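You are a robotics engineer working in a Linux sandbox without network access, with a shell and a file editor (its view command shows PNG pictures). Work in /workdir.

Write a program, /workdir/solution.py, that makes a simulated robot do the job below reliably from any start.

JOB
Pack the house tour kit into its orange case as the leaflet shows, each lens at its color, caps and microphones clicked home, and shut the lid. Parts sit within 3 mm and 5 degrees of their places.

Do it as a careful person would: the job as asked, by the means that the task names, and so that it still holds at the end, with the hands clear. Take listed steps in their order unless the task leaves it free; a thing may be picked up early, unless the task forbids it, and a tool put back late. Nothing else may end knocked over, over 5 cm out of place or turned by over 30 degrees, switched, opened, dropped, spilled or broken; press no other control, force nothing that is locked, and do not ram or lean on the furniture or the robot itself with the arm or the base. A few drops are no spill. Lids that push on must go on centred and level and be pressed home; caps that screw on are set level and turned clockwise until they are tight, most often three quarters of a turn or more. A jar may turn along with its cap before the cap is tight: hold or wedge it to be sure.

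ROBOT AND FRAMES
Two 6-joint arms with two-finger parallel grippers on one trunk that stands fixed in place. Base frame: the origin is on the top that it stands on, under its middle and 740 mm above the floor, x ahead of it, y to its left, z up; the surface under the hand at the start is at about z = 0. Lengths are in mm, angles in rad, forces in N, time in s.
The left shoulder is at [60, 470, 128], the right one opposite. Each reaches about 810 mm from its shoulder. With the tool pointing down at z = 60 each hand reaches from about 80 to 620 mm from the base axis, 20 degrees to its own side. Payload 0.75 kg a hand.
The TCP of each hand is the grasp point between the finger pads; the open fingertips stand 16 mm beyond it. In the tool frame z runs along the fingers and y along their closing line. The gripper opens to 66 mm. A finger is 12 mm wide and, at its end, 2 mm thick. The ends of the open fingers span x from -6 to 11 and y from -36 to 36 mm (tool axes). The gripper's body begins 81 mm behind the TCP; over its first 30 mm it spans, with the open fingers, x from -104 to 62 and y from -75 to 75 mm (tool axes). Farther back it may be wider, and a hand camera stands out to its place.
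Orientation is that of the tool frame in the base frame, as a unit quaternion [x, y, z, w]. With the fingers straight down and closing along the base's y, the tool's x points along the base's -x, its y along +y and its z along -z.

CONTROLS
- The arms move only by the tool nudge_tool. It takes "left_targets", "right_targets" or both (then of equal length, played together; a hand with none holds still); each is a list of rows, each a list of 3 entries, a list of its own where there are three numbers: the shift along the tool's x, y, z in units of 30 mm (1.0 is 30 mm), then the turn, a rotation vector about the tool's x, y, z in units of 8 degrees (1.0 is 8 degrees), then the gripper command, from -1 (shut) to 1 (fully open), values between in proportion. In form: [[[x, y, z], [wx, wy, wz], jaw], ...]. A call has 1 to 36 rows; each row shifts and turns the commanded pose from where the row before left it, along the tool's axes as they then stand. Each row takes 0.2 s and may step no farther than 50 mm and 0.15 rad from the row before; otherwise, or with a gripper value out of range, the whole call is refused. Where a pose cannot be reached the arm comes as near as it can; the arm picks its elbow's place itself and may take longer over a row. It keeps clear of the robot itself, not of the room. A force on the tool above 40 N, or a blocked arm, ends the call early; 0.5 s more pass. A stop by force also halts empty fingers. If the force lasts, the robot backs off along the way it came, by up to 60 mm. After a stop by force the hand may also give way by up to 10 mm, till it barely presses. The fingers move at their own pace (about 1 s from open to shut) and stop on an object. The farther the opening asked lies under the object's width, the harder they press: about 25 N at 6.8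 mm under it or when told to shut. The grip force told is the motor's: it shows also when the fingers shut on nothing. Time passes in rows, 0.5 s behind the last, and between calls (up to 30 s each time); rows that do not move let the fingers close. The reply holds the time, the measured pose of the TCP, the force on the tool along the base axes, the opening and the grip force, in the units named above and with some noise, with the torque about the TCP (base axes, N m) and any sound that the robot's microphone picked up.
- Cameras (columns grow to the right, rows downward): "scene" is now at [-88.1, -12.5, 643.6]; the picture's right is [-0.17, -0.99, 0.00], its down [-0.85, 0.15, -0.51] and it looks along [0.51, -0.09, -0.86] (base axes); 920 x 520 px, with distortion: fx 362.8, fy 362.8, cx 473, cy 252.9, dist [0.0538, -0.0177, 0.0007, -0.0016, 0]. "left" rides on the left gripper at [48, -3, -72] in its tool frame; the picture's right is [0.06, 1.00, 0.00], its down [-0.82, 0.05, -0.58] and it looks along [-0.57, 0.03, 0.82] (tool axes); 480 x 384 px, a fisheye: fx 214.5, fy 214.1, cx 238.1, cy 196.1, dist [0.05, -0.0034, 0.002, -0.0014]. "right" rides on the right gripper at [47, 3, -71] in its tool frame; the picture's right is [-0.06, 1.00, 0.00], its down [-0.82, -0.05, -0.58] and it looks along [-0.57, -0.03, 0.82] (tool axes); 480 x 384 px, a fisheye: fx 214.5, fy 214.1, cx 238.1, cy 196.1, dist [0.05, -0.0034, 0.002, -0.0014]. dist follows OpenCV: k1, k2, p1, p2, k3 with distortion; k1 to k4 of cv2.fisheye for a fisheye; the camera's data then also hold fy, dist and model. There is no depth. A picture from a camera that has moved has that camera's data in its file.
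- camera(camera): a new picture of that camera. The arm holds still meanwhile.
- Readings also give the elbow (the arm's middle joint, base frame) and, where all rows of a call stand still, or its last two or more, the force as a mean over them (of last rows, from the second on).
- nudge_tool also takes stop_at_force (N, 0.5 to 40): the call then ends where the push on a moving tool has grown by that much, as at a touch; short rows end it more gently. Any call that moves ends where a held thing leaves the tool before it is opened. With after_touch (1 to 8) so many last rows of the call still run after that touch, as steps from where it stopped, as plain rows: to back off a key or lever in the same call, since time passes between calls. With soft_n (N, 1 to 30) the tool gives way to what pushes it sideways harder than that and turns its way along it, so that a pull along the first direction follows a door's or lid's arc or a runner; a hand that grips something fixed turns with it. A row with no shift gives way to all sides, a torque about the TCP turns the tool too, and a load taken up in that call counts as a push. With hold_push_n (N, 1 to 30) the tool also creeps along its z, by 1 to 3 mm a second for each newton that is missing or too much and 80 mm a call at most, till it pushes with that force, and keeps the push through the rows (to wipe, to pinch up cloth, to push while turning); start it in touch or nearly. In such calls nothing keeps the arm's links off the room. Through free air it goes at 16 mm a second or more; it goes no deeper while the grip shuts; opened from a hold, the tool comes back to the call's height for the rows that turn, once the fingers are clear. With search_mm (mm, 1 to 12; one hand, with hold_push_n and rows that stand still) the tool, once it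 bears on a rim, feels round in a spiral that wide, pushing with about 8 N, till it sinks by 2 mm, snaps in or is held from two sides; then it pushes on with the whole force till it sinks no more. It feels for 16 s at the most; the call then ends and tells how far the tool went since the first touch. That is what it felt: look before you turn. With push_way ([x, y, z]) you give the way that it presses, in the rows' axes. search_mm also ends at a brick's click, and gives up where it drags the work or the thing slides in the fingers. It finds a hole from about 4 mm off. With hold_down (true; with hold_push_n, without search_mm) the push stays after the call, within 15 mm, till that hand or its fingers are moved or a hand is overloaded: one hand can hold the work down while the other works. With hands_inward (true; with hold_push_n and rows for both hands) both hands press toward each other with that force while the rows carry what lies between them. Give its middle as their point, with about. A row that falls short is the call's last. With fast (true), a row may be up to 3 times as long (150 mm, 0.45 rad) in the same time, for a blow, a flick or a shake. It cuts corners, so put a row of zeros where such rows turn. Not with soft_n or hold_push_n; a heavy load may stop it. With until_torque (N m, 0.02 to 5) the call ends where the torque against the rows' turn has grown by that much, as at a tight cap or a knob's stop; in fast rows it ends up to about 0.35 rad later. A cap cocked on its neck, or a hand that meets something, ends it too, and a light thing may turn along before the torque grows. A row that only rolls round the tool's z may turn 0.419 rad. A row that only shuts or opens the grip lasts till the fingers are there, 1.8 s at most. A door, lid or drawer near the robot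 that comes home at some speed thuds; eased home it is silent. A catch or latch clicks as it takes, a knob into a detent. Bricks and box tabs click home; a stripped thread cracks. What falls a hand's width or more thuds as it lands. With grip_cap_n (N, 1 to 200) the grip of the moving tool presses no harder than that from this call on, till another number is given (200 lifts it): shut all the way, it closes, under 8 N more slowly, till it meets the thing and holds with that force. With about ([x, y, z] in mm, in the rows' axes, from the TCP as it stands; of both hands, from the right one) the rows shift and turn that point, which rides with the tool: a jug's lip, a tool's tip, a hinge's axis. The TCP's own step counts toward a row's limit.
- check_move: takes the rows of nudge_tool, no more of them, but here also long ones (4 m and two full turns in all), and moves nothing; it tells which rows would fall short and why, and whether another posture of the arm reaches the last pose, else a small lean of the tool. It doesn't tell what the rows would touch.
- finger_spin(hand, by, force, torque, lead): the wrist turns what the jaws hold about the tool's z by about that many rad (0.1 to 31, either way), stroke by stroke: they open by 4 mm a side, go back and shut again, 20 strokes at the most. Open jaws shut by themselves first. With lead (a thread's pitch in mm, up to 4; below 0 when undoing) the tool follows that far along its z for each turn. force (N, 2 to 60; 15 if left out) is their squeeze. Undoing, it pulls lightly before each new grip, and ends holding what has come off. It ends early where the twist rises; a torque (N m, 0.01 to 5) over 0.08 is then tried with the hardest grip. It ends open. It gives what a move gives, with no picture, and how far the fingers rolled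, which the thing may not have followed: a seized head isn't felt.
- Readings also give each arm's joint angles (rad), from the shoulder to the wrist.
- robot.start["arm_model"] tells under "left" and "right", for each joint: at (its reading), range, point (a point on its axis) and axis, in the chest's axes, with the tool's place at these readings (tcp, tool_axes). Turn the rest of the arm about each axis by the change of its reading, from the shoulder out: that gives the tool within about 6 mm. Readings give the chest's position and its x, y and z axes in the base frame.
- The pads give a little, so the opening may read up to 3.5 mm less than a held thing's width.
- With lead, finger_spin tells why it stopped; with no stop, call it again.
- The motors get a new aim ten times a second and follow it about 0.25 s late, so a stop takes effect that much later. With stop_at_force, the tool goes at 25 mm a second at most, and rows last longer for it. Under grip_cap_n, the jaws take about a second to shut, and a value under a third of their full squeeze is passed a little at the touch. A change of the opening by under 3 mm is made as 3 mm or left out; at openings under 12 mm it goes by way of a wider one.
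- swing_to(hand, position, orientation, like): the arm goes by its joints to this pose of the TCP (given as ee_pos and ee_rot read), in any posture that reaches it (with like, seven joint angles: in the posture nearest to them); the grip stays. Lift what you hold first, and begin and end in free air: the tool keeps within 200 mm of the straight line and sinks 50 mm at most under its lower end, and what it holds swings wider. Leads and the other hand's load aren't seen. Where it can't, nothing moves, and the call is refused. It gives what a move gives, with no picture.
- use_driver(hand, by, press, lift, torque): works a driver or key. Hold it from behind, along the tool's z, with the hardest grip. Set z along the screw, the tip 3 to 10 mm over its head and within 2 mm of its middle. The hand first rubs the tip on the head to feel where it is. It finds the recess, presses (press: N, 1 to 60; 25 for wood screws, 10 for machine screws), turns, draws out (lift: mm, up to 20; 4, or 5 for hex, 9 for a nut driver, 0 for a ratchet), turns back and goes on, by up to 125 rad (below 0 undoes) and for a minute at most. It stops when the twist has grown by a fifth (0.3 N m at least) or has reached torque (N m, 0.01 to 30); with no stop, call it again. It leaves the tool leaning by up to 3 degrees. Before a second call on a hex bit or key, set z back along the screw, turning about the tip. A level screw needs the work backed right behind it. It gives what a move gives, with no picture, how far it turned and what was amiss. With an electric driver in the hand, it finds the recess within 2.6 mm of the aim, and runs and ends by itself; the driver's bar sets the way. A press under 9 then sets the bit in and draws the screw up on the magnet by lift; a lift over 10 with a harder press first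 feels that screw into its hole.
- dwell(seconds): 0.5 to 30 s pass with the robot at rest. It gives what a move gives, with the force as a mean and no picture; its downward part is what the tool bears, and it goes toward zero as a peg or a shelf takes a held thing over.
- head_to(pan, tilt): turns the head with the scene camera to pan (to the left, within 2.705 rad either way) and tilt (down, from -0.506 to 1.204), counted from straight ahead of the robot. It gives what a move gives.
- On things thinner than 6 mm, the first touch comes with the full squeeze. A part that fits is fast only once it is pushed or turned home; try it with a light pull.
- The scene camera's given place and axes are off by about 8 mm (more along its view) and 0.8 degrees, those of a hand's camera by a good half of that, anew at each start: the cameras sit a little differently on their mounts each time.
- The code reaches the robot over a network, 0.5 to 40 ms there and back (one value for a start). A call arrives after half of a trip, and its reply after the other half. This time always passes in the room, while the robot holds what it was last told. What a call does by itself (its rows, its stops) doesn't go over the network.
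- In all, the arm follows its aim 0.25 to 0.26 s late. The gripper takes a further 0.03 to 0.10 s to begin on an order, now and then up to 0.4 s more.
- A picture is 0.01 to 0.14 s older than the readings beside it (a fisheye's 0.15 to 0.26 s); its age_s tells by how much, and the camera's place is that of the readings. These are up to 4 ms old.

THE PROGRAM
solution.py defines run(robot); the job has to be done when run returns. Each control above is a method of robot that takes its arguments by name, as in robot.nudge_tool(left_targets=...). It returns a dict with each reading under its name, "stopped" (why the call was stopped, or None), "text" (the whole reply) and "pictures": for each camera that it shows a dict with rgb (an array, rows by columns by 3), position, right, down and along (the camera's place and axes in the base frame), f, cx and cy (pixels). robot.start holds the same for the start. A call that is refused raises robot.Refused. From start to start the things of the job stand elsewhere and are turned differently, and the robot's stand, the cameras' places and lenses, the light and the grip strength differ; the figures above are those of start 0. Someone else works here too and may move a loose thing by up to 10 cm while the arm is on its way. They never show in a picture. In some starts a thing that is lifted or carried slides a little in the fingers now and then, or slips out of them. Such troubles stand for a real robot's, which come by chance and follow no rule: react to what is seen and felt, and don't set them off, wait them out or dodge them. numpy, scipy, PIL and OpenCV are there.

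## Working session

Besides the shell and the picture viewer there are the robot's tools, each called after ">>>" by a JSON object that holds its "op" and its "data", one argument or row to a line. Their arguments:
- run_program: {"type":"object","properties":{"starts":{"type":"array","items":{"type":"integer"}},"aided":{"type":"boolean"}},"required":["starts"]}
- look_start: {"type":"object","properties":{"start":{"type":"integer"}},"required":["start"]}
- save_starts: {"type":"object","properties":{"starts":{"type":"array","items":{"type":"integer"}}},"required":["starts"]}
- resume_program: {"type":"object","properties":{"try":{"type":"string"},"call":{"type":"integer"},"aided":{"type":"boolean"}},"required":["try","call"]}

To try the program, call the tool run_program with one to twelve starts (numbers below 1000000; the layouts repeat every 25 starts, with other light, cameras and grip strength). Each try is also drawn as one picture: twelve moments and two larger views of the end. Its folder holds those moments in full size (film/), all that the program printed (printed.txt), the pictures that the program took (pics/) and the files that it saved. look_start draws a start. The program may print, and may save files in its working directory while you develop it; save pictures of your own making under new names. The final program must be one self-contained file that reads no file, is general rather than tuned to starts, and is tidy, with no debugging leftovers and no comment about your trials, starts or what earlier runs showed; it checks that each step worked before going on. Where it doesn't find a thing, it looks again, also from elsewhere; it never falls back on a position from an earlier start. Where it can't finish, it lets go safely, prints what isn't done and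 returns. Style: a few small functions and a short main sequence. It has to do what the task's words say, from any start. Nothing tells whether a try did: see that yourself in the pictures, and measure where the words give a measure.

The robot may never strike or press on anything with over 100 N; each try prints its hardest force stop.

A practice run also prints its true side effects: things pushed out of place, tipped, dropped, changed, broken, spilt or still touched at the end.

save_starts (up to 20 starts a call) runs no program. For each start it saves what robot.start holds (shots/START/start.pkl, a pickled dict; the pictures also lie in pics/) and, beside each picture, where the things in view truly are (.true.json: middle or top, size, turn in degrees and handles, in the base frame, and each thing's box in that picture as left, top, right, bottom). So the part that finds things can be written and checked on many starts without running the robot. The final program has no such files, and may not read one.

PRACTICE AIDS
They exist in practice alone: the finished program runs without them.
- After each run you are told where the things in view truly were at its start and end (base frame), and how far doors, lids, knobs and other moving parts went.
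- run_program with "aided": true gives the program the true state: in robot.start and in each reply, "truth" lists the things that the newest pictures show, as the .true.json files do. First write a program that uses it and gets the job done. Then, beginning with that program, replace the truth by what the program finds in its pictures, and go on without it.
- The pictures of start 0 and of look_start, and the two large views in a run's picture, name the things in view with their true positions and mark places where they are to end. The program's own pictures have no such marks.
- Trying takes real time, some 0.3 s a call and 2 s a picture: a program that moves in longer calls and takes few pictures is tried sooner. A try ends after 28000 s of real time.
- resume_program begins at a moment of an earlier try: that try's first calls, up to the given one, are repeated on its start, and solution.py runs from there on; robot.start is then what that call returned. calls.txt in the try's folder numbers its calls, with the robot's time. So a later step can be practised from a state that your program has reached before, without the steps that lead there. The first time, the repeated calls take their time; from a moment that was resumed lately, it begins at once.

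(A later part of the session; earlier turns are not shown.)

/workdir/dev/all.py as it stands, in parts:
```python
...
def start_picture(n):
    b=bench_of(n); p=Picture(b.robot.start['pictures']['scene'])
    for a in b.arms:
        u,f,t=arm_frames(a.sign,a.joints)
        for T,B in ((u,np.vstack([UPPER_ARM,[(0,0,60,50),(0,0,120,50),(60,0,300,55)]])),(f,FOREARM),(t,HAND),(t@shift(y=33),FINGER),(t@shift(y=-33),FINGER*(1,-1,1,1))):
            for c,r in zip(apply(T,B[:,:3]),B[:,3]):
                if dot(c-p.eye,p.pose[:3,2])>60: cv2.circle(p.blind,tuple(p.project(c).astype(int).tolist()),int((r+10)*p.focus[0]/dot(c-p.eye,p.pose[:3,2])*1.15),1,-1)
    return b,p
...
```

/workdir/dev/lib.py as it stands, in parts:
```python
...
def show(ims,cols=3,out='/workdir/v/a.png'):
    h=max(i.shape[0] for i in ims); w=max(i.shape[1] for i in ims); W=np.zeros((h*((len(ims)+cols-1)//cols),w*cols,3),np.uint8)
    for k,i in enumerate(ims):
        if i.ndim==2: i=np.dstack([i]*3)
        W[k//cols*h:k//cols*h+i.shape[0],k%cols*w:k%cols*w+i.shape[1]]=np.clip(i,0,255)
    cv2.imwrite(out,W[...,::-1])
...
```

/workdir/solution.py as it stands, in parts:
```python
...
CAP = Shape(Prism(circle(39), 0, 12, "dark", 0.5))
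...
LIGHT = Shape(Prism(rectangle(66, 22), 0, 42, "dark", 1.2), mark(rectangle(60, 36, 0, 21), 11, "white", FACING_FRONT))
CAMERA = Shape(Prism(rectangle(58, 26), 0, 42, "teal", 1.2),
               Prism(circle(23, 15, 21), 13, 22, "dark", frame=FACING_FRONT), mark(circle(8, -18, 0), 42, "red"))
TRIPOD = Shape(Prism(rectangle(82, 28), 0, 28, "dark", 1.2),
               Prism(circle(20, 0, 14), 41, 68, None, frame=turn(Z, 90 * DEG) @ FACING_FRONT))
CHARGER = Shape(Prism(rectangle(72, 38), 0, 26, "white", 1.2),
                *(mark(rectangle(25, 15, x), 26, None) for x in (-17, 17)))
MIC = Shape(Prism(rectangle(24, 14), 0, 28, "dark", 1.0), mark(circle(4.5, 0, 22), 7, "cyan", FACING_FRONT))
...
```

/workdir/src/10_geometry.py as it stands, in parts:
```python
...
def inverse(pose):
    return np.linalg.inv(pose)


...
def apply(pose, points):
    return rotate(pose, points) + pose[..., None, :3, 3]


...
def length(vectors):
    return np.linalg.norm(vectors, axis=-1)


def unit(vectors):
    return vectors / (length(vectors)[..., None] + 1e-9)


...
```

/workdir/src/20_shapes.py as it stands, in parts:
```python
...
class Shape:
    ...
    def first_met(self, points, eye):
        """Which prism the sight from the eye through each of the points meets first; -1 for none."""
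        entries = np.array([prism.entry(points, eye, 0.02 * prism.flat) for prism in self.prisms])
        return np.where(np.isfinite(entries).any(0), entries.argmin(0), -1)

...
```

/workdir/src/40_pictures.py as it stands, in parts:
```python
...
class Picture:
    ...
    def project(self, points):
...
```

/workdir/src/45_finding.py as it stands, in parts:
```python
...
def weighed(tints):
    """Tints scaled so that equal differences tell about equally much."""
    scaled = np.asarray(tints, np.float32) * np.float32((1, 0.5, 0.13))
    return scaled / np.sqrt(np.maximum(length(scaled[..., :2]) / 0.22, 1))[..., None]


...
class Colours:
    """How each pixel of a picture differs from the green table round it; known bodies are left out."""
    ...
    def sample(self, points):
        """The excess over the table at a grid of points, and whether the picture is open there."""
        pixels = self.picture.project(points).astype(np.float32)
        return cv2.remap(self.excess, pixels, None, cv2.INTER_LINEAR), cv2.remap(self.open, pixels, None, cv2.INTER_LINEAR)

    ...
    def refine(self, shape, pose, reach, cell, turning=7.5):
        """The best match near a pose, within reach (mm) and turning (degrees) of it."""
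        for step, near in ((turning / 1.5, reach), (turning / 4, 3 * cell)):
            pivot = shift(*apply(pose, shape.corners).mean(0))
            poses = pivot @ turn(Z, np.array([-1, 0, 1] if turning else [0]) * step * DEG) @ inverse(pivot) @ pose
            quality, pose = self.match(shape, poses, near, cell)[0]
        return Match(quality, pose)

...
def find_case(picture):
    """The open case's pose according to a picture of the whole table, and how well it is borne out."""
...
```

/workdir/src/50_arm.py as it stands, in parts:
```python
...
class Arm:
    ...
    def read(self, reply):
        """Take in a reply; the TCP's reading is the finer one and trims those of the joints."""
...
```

```bash
cd /workdir && cat > dev/tmpl.py <<'E'
exec(open('/workdir/dev/all.py').read())
vis=lambda e:np.clip(128+np.dstack([e[...,1],e[...,0],e[...,2]])*400,0,255)
ims=[]
for n in (2,11,10):
    b,p=start_picture(n); tc=b.case.pose; T,_=find_case(p); fix=T@inverse(tc); c=Colours(p); row=[[],[],[]]; o=''
    for k in (GREEN_LENS,BLUE_LENS,CAP,MIC,TRIPOD,LIGHT,CHARGER,CAMERA):
        t=[t for t in b.parts if t.kind is k]
        if not t: [r.append(np.zeros((160,160,3))) for r in row]; continue
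        m=c.refine(k.shape,fix@t[0].pose,14,1.5,3); o+=f' {k.name[:5]} {m.quality:.2f}'; s=apply(m.pose,k.shape.corners).mean(0)-p.eye; a=unit(np.cross(s,(0,0,1))); ax=np.array([unit(np.cross(s,a)),a])*1.5
        P=p.eye+s+(np.moveaxis(np.indices((54,54)),0,-1)-27)@ax; e,_=c.sample(P); L=apply(inverse(m.pose),np.vstack([P.reshape(-1,3),p.eye]))
        pal=np.array([*(weighed(TINTS[q.colour])-c.table for q in k.shape.prisms),(0,0,0)]); tm=cv2.GaussianBlur(pal[k.shape.first_met(L[:-1],L[-1]).reshape(54,54)],(0,0),np.hypot(1.1*length(s)/p.focus[0]/1.5,.4))
        for r,im in zip(row,(cv2.remap(p.rgb,p.project(P).astype(np.float32),None,1)*1.4,vis(e),vis(tm))): r.append(cv2.resize(im,(160,160)))
    ims+=sum(row,[]); print(n,o)
show(ims,8)
E
python3 dev/tmpl.py
```

```text
2  green 0.36 blue  0.95 cap 0.91 micro 0.91 tripo 0.94 light 0.89 charg 0.89 camer 0.92
11  green 0.22 blue  0.91 cap 0.94 micro 0.87 tripo 0.89 light 0.86 charg 0.90 camer 0.04
10  green 0.41 blue  0.94 cap 0.92 micro 0.84 tripo 0.91 light 0.89 charg 0.95
```

View /workdir/v/a.png

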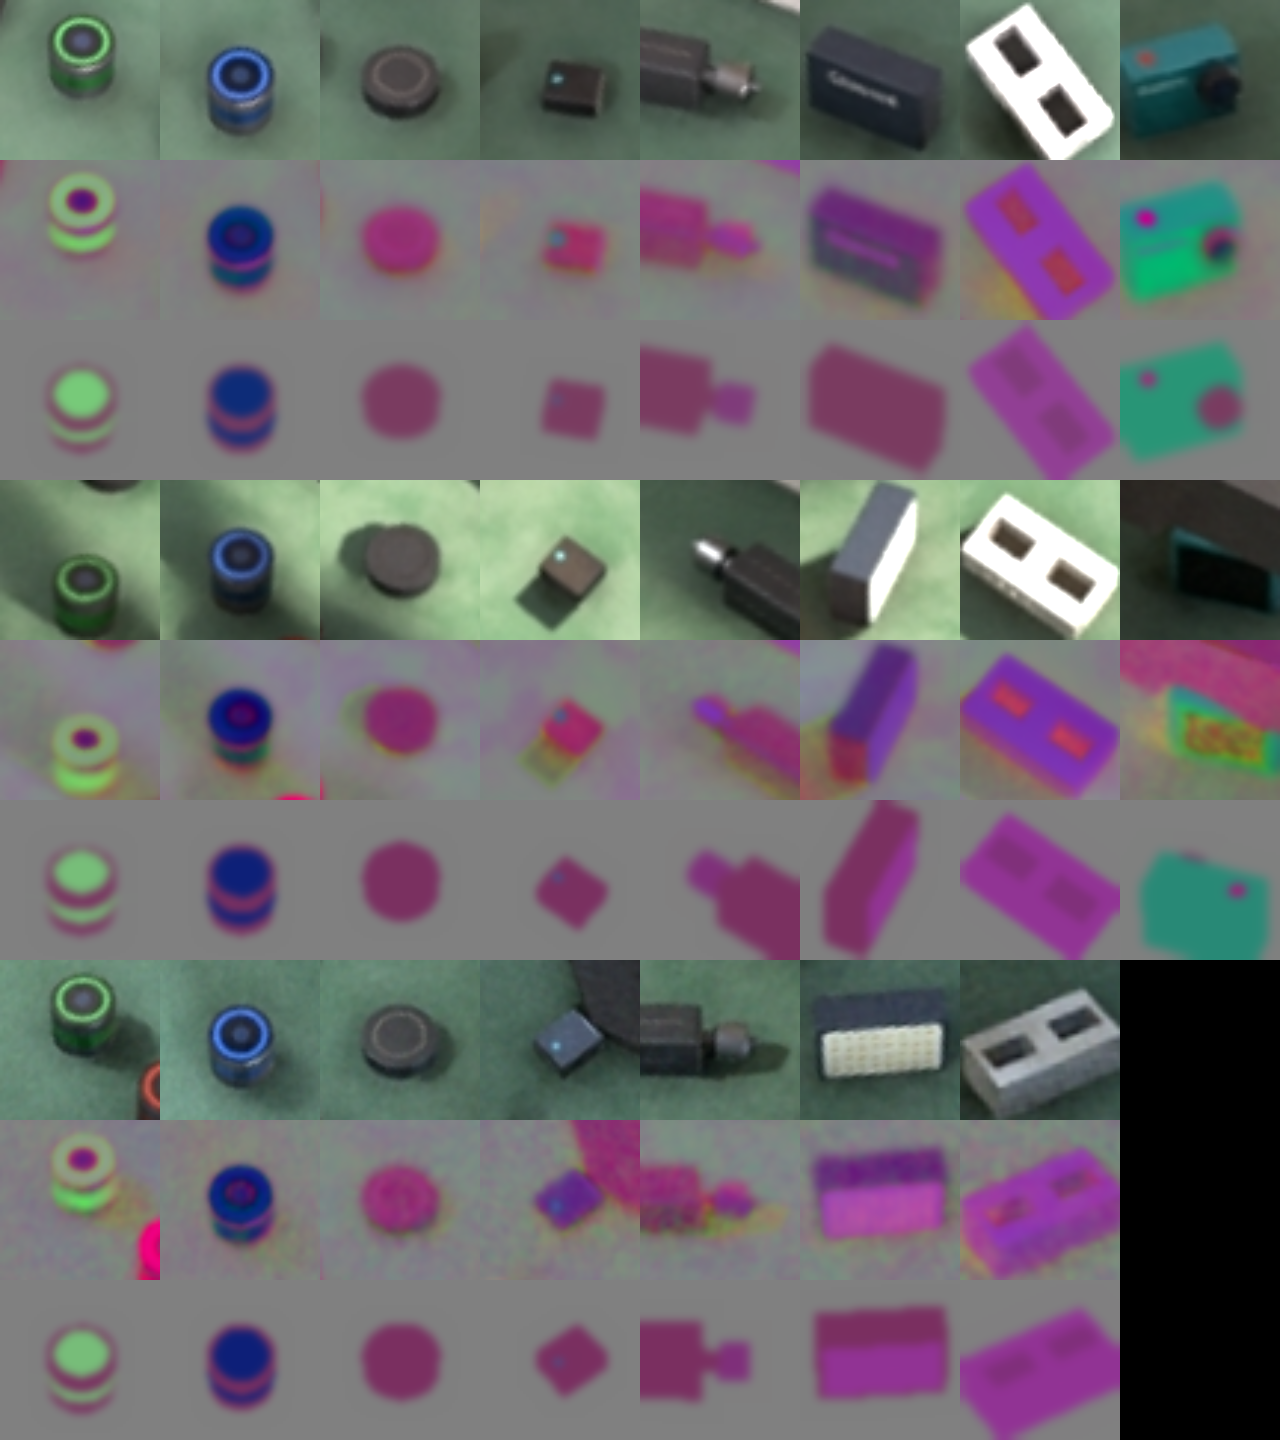

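```bash
cd /workdir && wc -l src/*.py dev/*.py && cat build.py
```

```text
    95 src/10_geometry.py
   114 src/20_shapes.py
   112 src/30_kit.py
   136 src/40_pictures.py
   152 src/45_finding.py
   172 src/50_arm.py
   125 src/55_room.py
    85 src/60_calibration.py
    79 src/70_bench.py
    70 src/75_planning.py
    22 dev/all.py
    29 dev/base0.py
    50 dev/base1.py
    14 dev/cam0.py
     8 dev/closeups.py
    41 dev/colours.py
    25 dev/depths.py
     8 dev/dettest.py
    43 dev/finger_ba.py
    17 dev/fixedshow.py
    64 dev/foam_ba.py
    38 dev/hooks.py
    39 dev/kin_fit.py
    30 dev/lib.py
    29 dev/lidshow.py
     9 dev/maps.py
    16 dev/mont.py
    23 dev/parttest.py
    18 dev/plandiag.py
    17 dev/plantest.py
    32 dev/shapefit.py
    14 dev/tmpl.py
    51 dev/vis0.py
    46 dev/x1.py
    15 dev/x2.py
  1838 total
import sys,glob
s='\n\n'.join(open(f).read() for f in sorted(glob.glob('/workdir/src/*.py')))
for f in sys.argv[1:]: s+='\n\n'+open('/workdir/dev/'+f+'.py').read()
open('/workdir/solution.py','w').write(s); compile(s,'solution.py','exec'); print(len(s.splitlines()),'lines')
```

```bash
cd /workdir && cat src/00*.py src/10_geometry.py src/20_shapes.py src/30_kit.py
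```

```text
"""Pack the house tour kit into its case as the leaflet shows, and shut the lid.

Lengths are in mm, angles in rad; a pose is a 4 x 4 matrix, in the base frame unless its name or
its comment says otherwise. The main sequence is at the end of the file.
"""
import collections
import itertools

import cv2
import numpy as np
from scipy.spatial.transform import Rotation

X, Y, Z = 0, 1, 2
DEG = np.pi / 180


class Setback(Exception):
    """A step did not work out; it may be tried again."""


# ---------------------------------------------------------------- poses and fitting

def turn(axis, angle):
    """The pose (or stack of poses) that turns by angle about a coordinate axis."""
    pose = np.broadcast_to(np.eye(4), np.shape(angle) + (4, 4)).copy()
    i, j = (axis + 1) % 3, (axis + 2) % 3
    pose[..., i, i] = pose[..., j, j] = np.cos(angle)
    pose[..., j, i] = np.sin(angle)
    pose[..., i, j] = -pose[..., j, i]
    return pose


def shift(x=0.0, y=0.0, z=0.0):
    """The pose (or stack of poses) that shifts by x, y, z."""
    pose = np.broadcast_to(np.eye(4), np.broadcast(x, y, z).shape + (4, 4)).copy()
    pose[..., X, 3], pose[..., Y, 3], pose[..., Z, 3] = x, y, z
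    return pose


def twist(six):
    """The pose (or stack of poses) of a shift and a rotation vector."""
    six = np.asarray(six, float)
    pose = shift(six[..., 0], six[..., 1], six[..., 2])
    pose[..., :3, :3] = Rotation.from_rotvec(six[..., 3:]).as_matrix()
    return pose


def untwist(pose):
    return np.concatenate([pose[..., :3, 3], Rotation.from_matrix(pose[..., :3, :3]).as_rotvec()], -1)


def inverse(pose):
    return np.linalg.inv(pose)


def rotate(pose, vectors):
    return vectors @ np.swapaxes(pose[..., :3, :3], -1, -2)


def apply(pose, points):
    return rotate(pose, points) + pose[..., None, :3, 3]


def origin(pose):
    return pose[..., :3, 3]


def length(vectors):
    return np.linalg.norm(vectors, axis=-1)


def unit(vectors):
    return vectors / (length(vectors)[..., None] + 1e-9)


def dot(a, b):
    return (a * b).sum(-1)


def grid(*axes):
    """All combinations of the values of the axes, one in each row."""
    return np.stack(np.meshgrid(*axes, indexing="ij"), -1).reshape(-1, len(axes)).astype(float)


def solve(misfit, spread, guess=None, outlier=2.0, rounds=4):
    """Robust least squares for values that are expected within spread of zero."""
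    spread = np.asarray(spread, float)
    scaled = np.zeros(len(spread)) if guess is None else guess / np.maximum(spread, 1e-9)
    steps = np.eye(len(spread))
    for _ in range(rounds):
        now = misfit(scaled * spread)
        slope = np.stack([(misfit((scaled + 1e-3 * step) * spread) - now) / 1e-3 for step in steps], 1)
        weighted = slope.T / (1 + (now / outlier) ** 2)
        scaled = scaled - np.linalg.solve(weighted @ slope + steps, weighted @ now + scaled)
    return scaled * spread
# ---------------------------------------------------------------- shapes

def rectangle(width, depth, x=0.0, y=0.0):
    return np.array([(-1, -1), (1, -1), (1, 1), (-1, 1)]) * (width / 2, depth / 2) + (x, y)


def circle(diameter, x=0.0, y=0.0):
    angles = np.arange(0, 360, 9 if diameter > 15 else 30) * DEG
    return np.c_[np.cos(angles), np.sin(angles)] * diameter / 2 + (x, y)


def at_height(outline, z):
    return np.c_[outline, np.full(len(outline), z)]


def edge_samples(start, end, one_side, other_side, fillet=0.0, spacing=2.5):
    """Points along an edge; each with the edge's direction, its faces' normals and its fillet."""
    count = max(1, int(length(end - start) / spacing))
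    points = start + np.outer((np.arange(count) + 0.7) / (count + 0.4), end - start)
    rest = np.r_[unit(end - start), one_side, other_side, fillet]
    return np.c_[points, np.tile(rest, (count, 1))]


class Prism:
    """A convex outline, drawn out from z = low to z = high of a frame, with rounded edges."""

    def __init__(self, outline, low, high, colour, fillet=0.0, frame=np.eye(4)):
        self.colour = colour
        along = unit(np.roll(outline, -1, 0) - outline)
        out = np.c_[along[:, Y], -along[:, X]]
        before = np.roll(out, 1, 0)
        core = outline - fillet * (out + before) / (1 + dot(out, before))[:, None]
        self.corners = apply(frame, np.vstack([at_height(outline, low), at_height(outline, high)]))
        self.normals = rotate(frame, np.vstack([at_height(out, 0), (0, 0, -1), (0, 0, 1)]))
        self.reach = (self.corners @ self.normals.T).max(0)
        foot, top = (apply(frame, at_height(core, z)) for z in (low + fillet, high - fillet))
        sides, down, up = self.normals[:-2], self.normals[-2], self.normals[-1]
        edges = []
        for i in range(len(outline)):
            edges.append(edge_samples(top[i - 1], top[i], sides[i - 1], up, fillet))
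            if high > low:
                edges.append(edge_samples(foot[i - 1], foot[i], sides[i - 1], down, fillet))
                edges.append(edge_samples(foot[i], top[i], sides[i - 1], sides[i], fillet))
        self.edges = np.vstack(edges)
        self.flat, self.round = high == low, len(outline) > 8
        near, far = np.r_[outline.min(0), low], np.r_[outline.max(0), high]
        self.middle, self.half = frame @ shift(*(near + far) / 2), (far - near) / 2
        self.radius = self.half[X] if self.round else 0.0

    def entry(self, points, eye, margin):
        """Where the sight from the eye (0) to each point (1) enters the prism, grown by margin; else inf."""
        rate = self.normals @ (points - eye).T + 1e-9
        crossing = (self.reach + margin - self.normals @ eye)[:, None] / rate
        enter = np.where(rate < 0, crossing, 0).max(0)
        return np.where(enter < np.where(rate > 0, crossing, np.inf).min(0), enter, np.inf)


def balls_in(low, high, radius):
    """Balls (x, y, z, radius) that fill a box."""
    axes = [np.linspace(a + radius, b - radius, 1 + int(np.ceil((b - a - 2 * radius) / (1.4 * radius))))
            for a, b in zip(low, high)]
    return grid(*axes, [radius])


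def mark(outline, z, colour, frame=np.eye(4)):
    """A flat patch on a face that looks along the frame's z."""
    patch = Prism(outline, z, z, colour, frame=frame)
    patch.edges[:, 6:9] = patch.edges[:, 9:12]
    return patch


class Shape:
    """Prisms and the flat marks on them."""

    def __init__(self, *prisms):
        self.prisms = prisms
        self.solids = [prism for prism in prisms if not prism.flat]
        self.edges = np.vstack([prism.edges for prism in prisms])
        corners = np.vstack([prism.corners for prism in prisms])
        self.corners, self.low, self.high = corners, corners.min(0), corners.max(0)

    def hides(self, points, eye, margin):
        return np.any([np.zeros(len(points))] + [solid.entry(points, eye, margin) < 1 for solid in self.solids], 0)

    def first_met(self, points, eye):
        """Which prism the sight from the eye through each of the points meets first; -1 for none."""
        entries = np.array([prism.entry(points, eye, 0.02 * prism.flat) for prism in self.prisms])
        return np.where(np.isfinite(entries).any(0), entries.argmin(0), -1)

    def outline(self, eye):
        """Points on the edges that show from the eye, and the edges' directions there."""
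        core, along, one, other, fillet = np.split(self.edges, [3, 6, 9, 12], 1)
        sight = unit(eye - core)
        facing = np.c_[dot(one, sight), dot(other, sight)]
        contour = (facing.min(1) < 0) & (facing.max(1) > 0)
        crease = (facing.min(1) > 0.15) & (abs(dot(one, other) - 0.25) < 0.5)
        marked = (facing.min(1) > 0.25) & (dot(one, other) > 0.999)
        grazing = unit(np.cross(along, sight))
        grazing *= np.sign(dot(grazing, one + other))[:, None]
        points = core + fillet * np.where(contour[:, None], grazing, unit(one + other))
        shown = np.flatnonzero(contour | crease | marked)
        shown = shown[~self.hides(points[shown], eye, -0.6)]
        return points[shown], along[shown]


class Body:
    """A shape at a pose."""

    def __init__(self, name, shape, pose=None):
        self.name, self.shape, self.pose = name, shape, pose

    def hides(self, points, eye, margin=1.5):
        local = apply(inverse(self.pose), np.vstack([points, eye]))
        return self.shape.hides(local[:-1], local[-1], margin)
# ---------------------------------------------------------------- the kit, as the leaflet shows it
# The case's frame: origin under its middle, x to the right, y toward the hinge.

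PINCH = np.array([3.5, 0.0, 15.0])      # middle of the fingertips' line of contact, tool frame
FOAM = 36.0
HINGE = shift(0, 93, FOAM)
LID_OPEN = 105 * DEG
FACING_FRONT = turn(X, 90 * DEG)        # its z looks along -y
LENS_HOLES = (-105, -50, 5)

POCKETS = [
    *(circle(35, x, -48) for x in LENS_HOLES),
    rectangle(73, 39, 85, -48), rectangle(67, 23, 22, 8), rectangle(35, 14, -105, 4), rectangle(35, 14, -55, 4),
    np.array([(-116.5, 37.5), (-33, 37.5), (-33, 41.2), (-3.3, 41.2),
              (-3.3, 62.8), (-33, 62.8), (-33, 66.5), (-116.5, 66.5)]),
    np.array([(65.5, 38.5), (98.3, 38.5), (98.3, 29.2), (122.2, 29.2),
              (122.2, 38.5), (124.5, 38.5), (124.5, 65.5), (65.5, 65.5)])]
LABELS = [*(rectangle(40, 9, x, -75) for x in LENS_HOLES), rectangle(40, 9, 85, -76),
          rectangle(40, 9, 22, -12), rectangle(50, 9, -80, -12), rectangle(50, 9, 95, 74.5),
          rectangle(50, 9, -75, 75)]
FOAM_TOP = Shape(*(mark(outline, FOAM, None) for outline in [rectangle(279.6, 179.6), *POCKETS, *LABELS]))
CASE = Shape(Prism(rectangle(286, 186), 0, FOAM, "orange"), mark(rectangle(280, 180), FOAM, "grey"))
LID = Shape(Prism(rectangle(286, 186, 0, -93), 25, 28, "orange"),
            *(Prism(rectangle(3, 186, x, -93), 0, 25, "orange") for x in (-141.5, 141.5)),
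            *(Prism(rectangle(280, 3, 0, y), 0, 25, "orange") for y in (-1.5, -184.5)),
            Prism(rectangle(50, 15, 0, -193), 18, 22, "dark"))
LEANING = turn(X, 63 * DEG)
LEAFLET = Shape(Prism(rectangle(420, 297, 0, 148.5), -5, 0, "white", frame=LEANING))
LEAFLET_FOOT = Shape(Prism(rectangle(420, 100, 0, 50), -1, 0, "white", frame=LEANING),
                     *(mark(rectangle(76, 46, x, 48), 0, "orange", LEANING) for x in (-136, 0, 136)))
WALL = Shape(Prism(rectangle(2000, 100, 0, 50), 0, 900, None))


def lid_pose(case_pose, angle):
    return case_pose @ HINGE @ turn(X, -np.asarray(angle))


OPEN_CASE = Shape(*CASE.prisms, *(Prism(rectangle(*2 * plate.half[:2]), -plate.half[Z], plate.half[Z], plate.colour,
                                        frame=lid_pose(np.eye(4), LID_OPEN) @ plate.middle) for plate in LID.solids))


class Kind:
    """A sort of part. Its frame has its origin under its first prism and, when packed, the case's axes.

    It looks the same after each of its spins, and can lie on the table in each of its rests.
    A grip is a pose of the tool in its frame; the fingertips go bite deep beside it.
    """

    def __init__(self, name, prisms, spins=1, bite=10.0):
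        self.name, self.shape, block = name, Shape(*prisms), prisms[0]
        self.size, self.middle, self.round = 2 * block.half, origin(block.middle), block.round
        self.spins = turn(Z, np.arange(spins) * 360 / spins * DEG)
        self.rests = [shift(z=-apply(face, self.shape.corners)[:, Z].min()) @ face for face in
                      [*turn(X, np.array([0, -90, 180, 90]) * DEG), *turn(Y, np.array([90, -90]) * DEG)]]
        self.rests = np.array(self.rests[:3 if self.round else 6]) @ shift(*-self.middle * (1, 1, 0))
        self.rests[:, :2, 3] -= apply(self.rests, self.middle[None])[:, 0, :2]
        grips = []
        for axis, hand in ((X, turn(Z, 90 * DEG)), (Y, np.eye(4)), (Z, turn(X, 90 * DEG))):
            if self.size[axis] < 60 and not (self.round and axis == Y):
                sideways = [other for other in (X, Y, Z) if other != axis and (other == Z or not self.round)]
                pinches = [np.zeros(3), *(sign * (block.half - bite) * np.eye(3)[other]
                                          for other in sideways for sign in (1, -1))]
                for pinch, flip, pitch in itertools.product(pinches, (0, 180), range(0, 360, 15)):
                    pose = shift(*self.middle + pinch) @ hand @ turn(Y, pitch * DEG) @ turn(Z, flip * DEG)
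                    grips.append((pose @ shift(*-PINCH), self.size[axis], length(pinch[:2]),
                                  ((block.half + pinch * np.sign(pose[:3, Z])) / (abs(pose[:3, Z]) + 1e-6)).min()))
        self.grips, self.widths, levers, bites = (np.array(each) for each in zip(*grips))
        self.awkwardness = self.widths / 40 + levers / 10 + np.maximum(9 - bites, 0) / 2


def lens(colour, height):
    return Kind(colour + " lens", [
        Prism(circle(34), 0, height, "dark", 1.2), Prism(circle(34.1), height / 3, height * 2 / 3, colour),
        mark(circle(28), height, colour), mark(circle(21.2), height, "dark")], 24)


ALONG_X = turn(Z, 90 * DEG) @ FACING_FRONT
BLUE_LENS, GREEN_LENS, RED_LENS = lens("blue", 34), lens("green", 30), lens("red", 42)
CAP = Kind("cap", [Prism(circle(39), 0, 12, "dark", 0.5)], 24, bite=8.0)
BATTERY = Kind("battery", [Prism(rectangle(34, 13), 0, 40, "yellow", 1.4)], 2)
LIGHT = Kind("light", [Prism(rectangle(66, 22), 0, 42, "dark", 1.0),
                       mark(rectangle(60, 36.5, 0, 21), 11, "white", FACING_FRONT)])
CAMERA = Kind("camera", [Prism(rectangle(58, 26), 0, 42, "teal", 1.0), mark(circle(8, -17, 0), 42, "red"),
                         Prism(circle(22, 15, 26), 13, 22, "dark", frame=FACING_FRONT)])
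TRIPOD = Kind("tripod", [Prism(rectangle(82, 28), 0, 28, "dark", 1.4),
                         Prism(circle(11.5, 0, 14), 41, 49, "dark", frame=ALONG_X),
                         Prism(circle(20, 0, 14), 49, 65, "grey", 0.5, frame=ALONG_X)], bite=9.0)
CHARGER = Kind("charger", [Prism(rectangle(72, 38), 0, 26, "white", 0.3),
                           *(mark(rectangle(25, 15, x), 26, "grey") for x in (-18.5, 18.5))], 2, bite=7.0)
MIC = Kind("microphone", [Prism(rectangle(24, 14), 0, 28, "dark", 0.8),
                          mark(circle(4, 0, 22.5), 7, "cyan", FACING_FRONT)], bite=8.0)

# A part's foot goes in at the height rim of the case's frame, and sinks by depth.
Place = collections.namedtuple("Place", "kind x y rim depth clicks")
PLACES = [
    Place(TRIPOD, -74.75, 52, FOAM, 14, False), Place(CAMERA, 95, 52, FOAM, 26, False),
    Place(LIGHT, 22, 8, FOAM, 26, False), *(Place(BATTERY, x, 4, FOAM, 25, False) for x in (-105, -55)),
    *(Place(kind, x, -48, FOAM, kind.size[Z] - 16, False)
      for kind, x in zip((BLUE_LENS, GREEN_LENS, RED_LENS), LENS_HOLES)),
    *(Place(CAP, x, -48, 52, 8, True) for x in LENS_HOLES),
    Place(CHARGER, 85, -48, FOAM, 16, False), *(Place(MIC, x, -48, 46, 14, True) for x in (66.5, 103.5))]


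def seat_of(place, lift=0.0):
    """The pose of a packed part in the case's frame, lifted from there."""
    return shift(place.x, place.y, place.rim - place.depth + lift)


class Part(Body):
    def __init__(self, kind, pose=None):
        super().__init__(kind.name, kind.shape, pose)
        self.kind, self.place = kind, Nonecat: 'src/00*.py': No such file or directory
```

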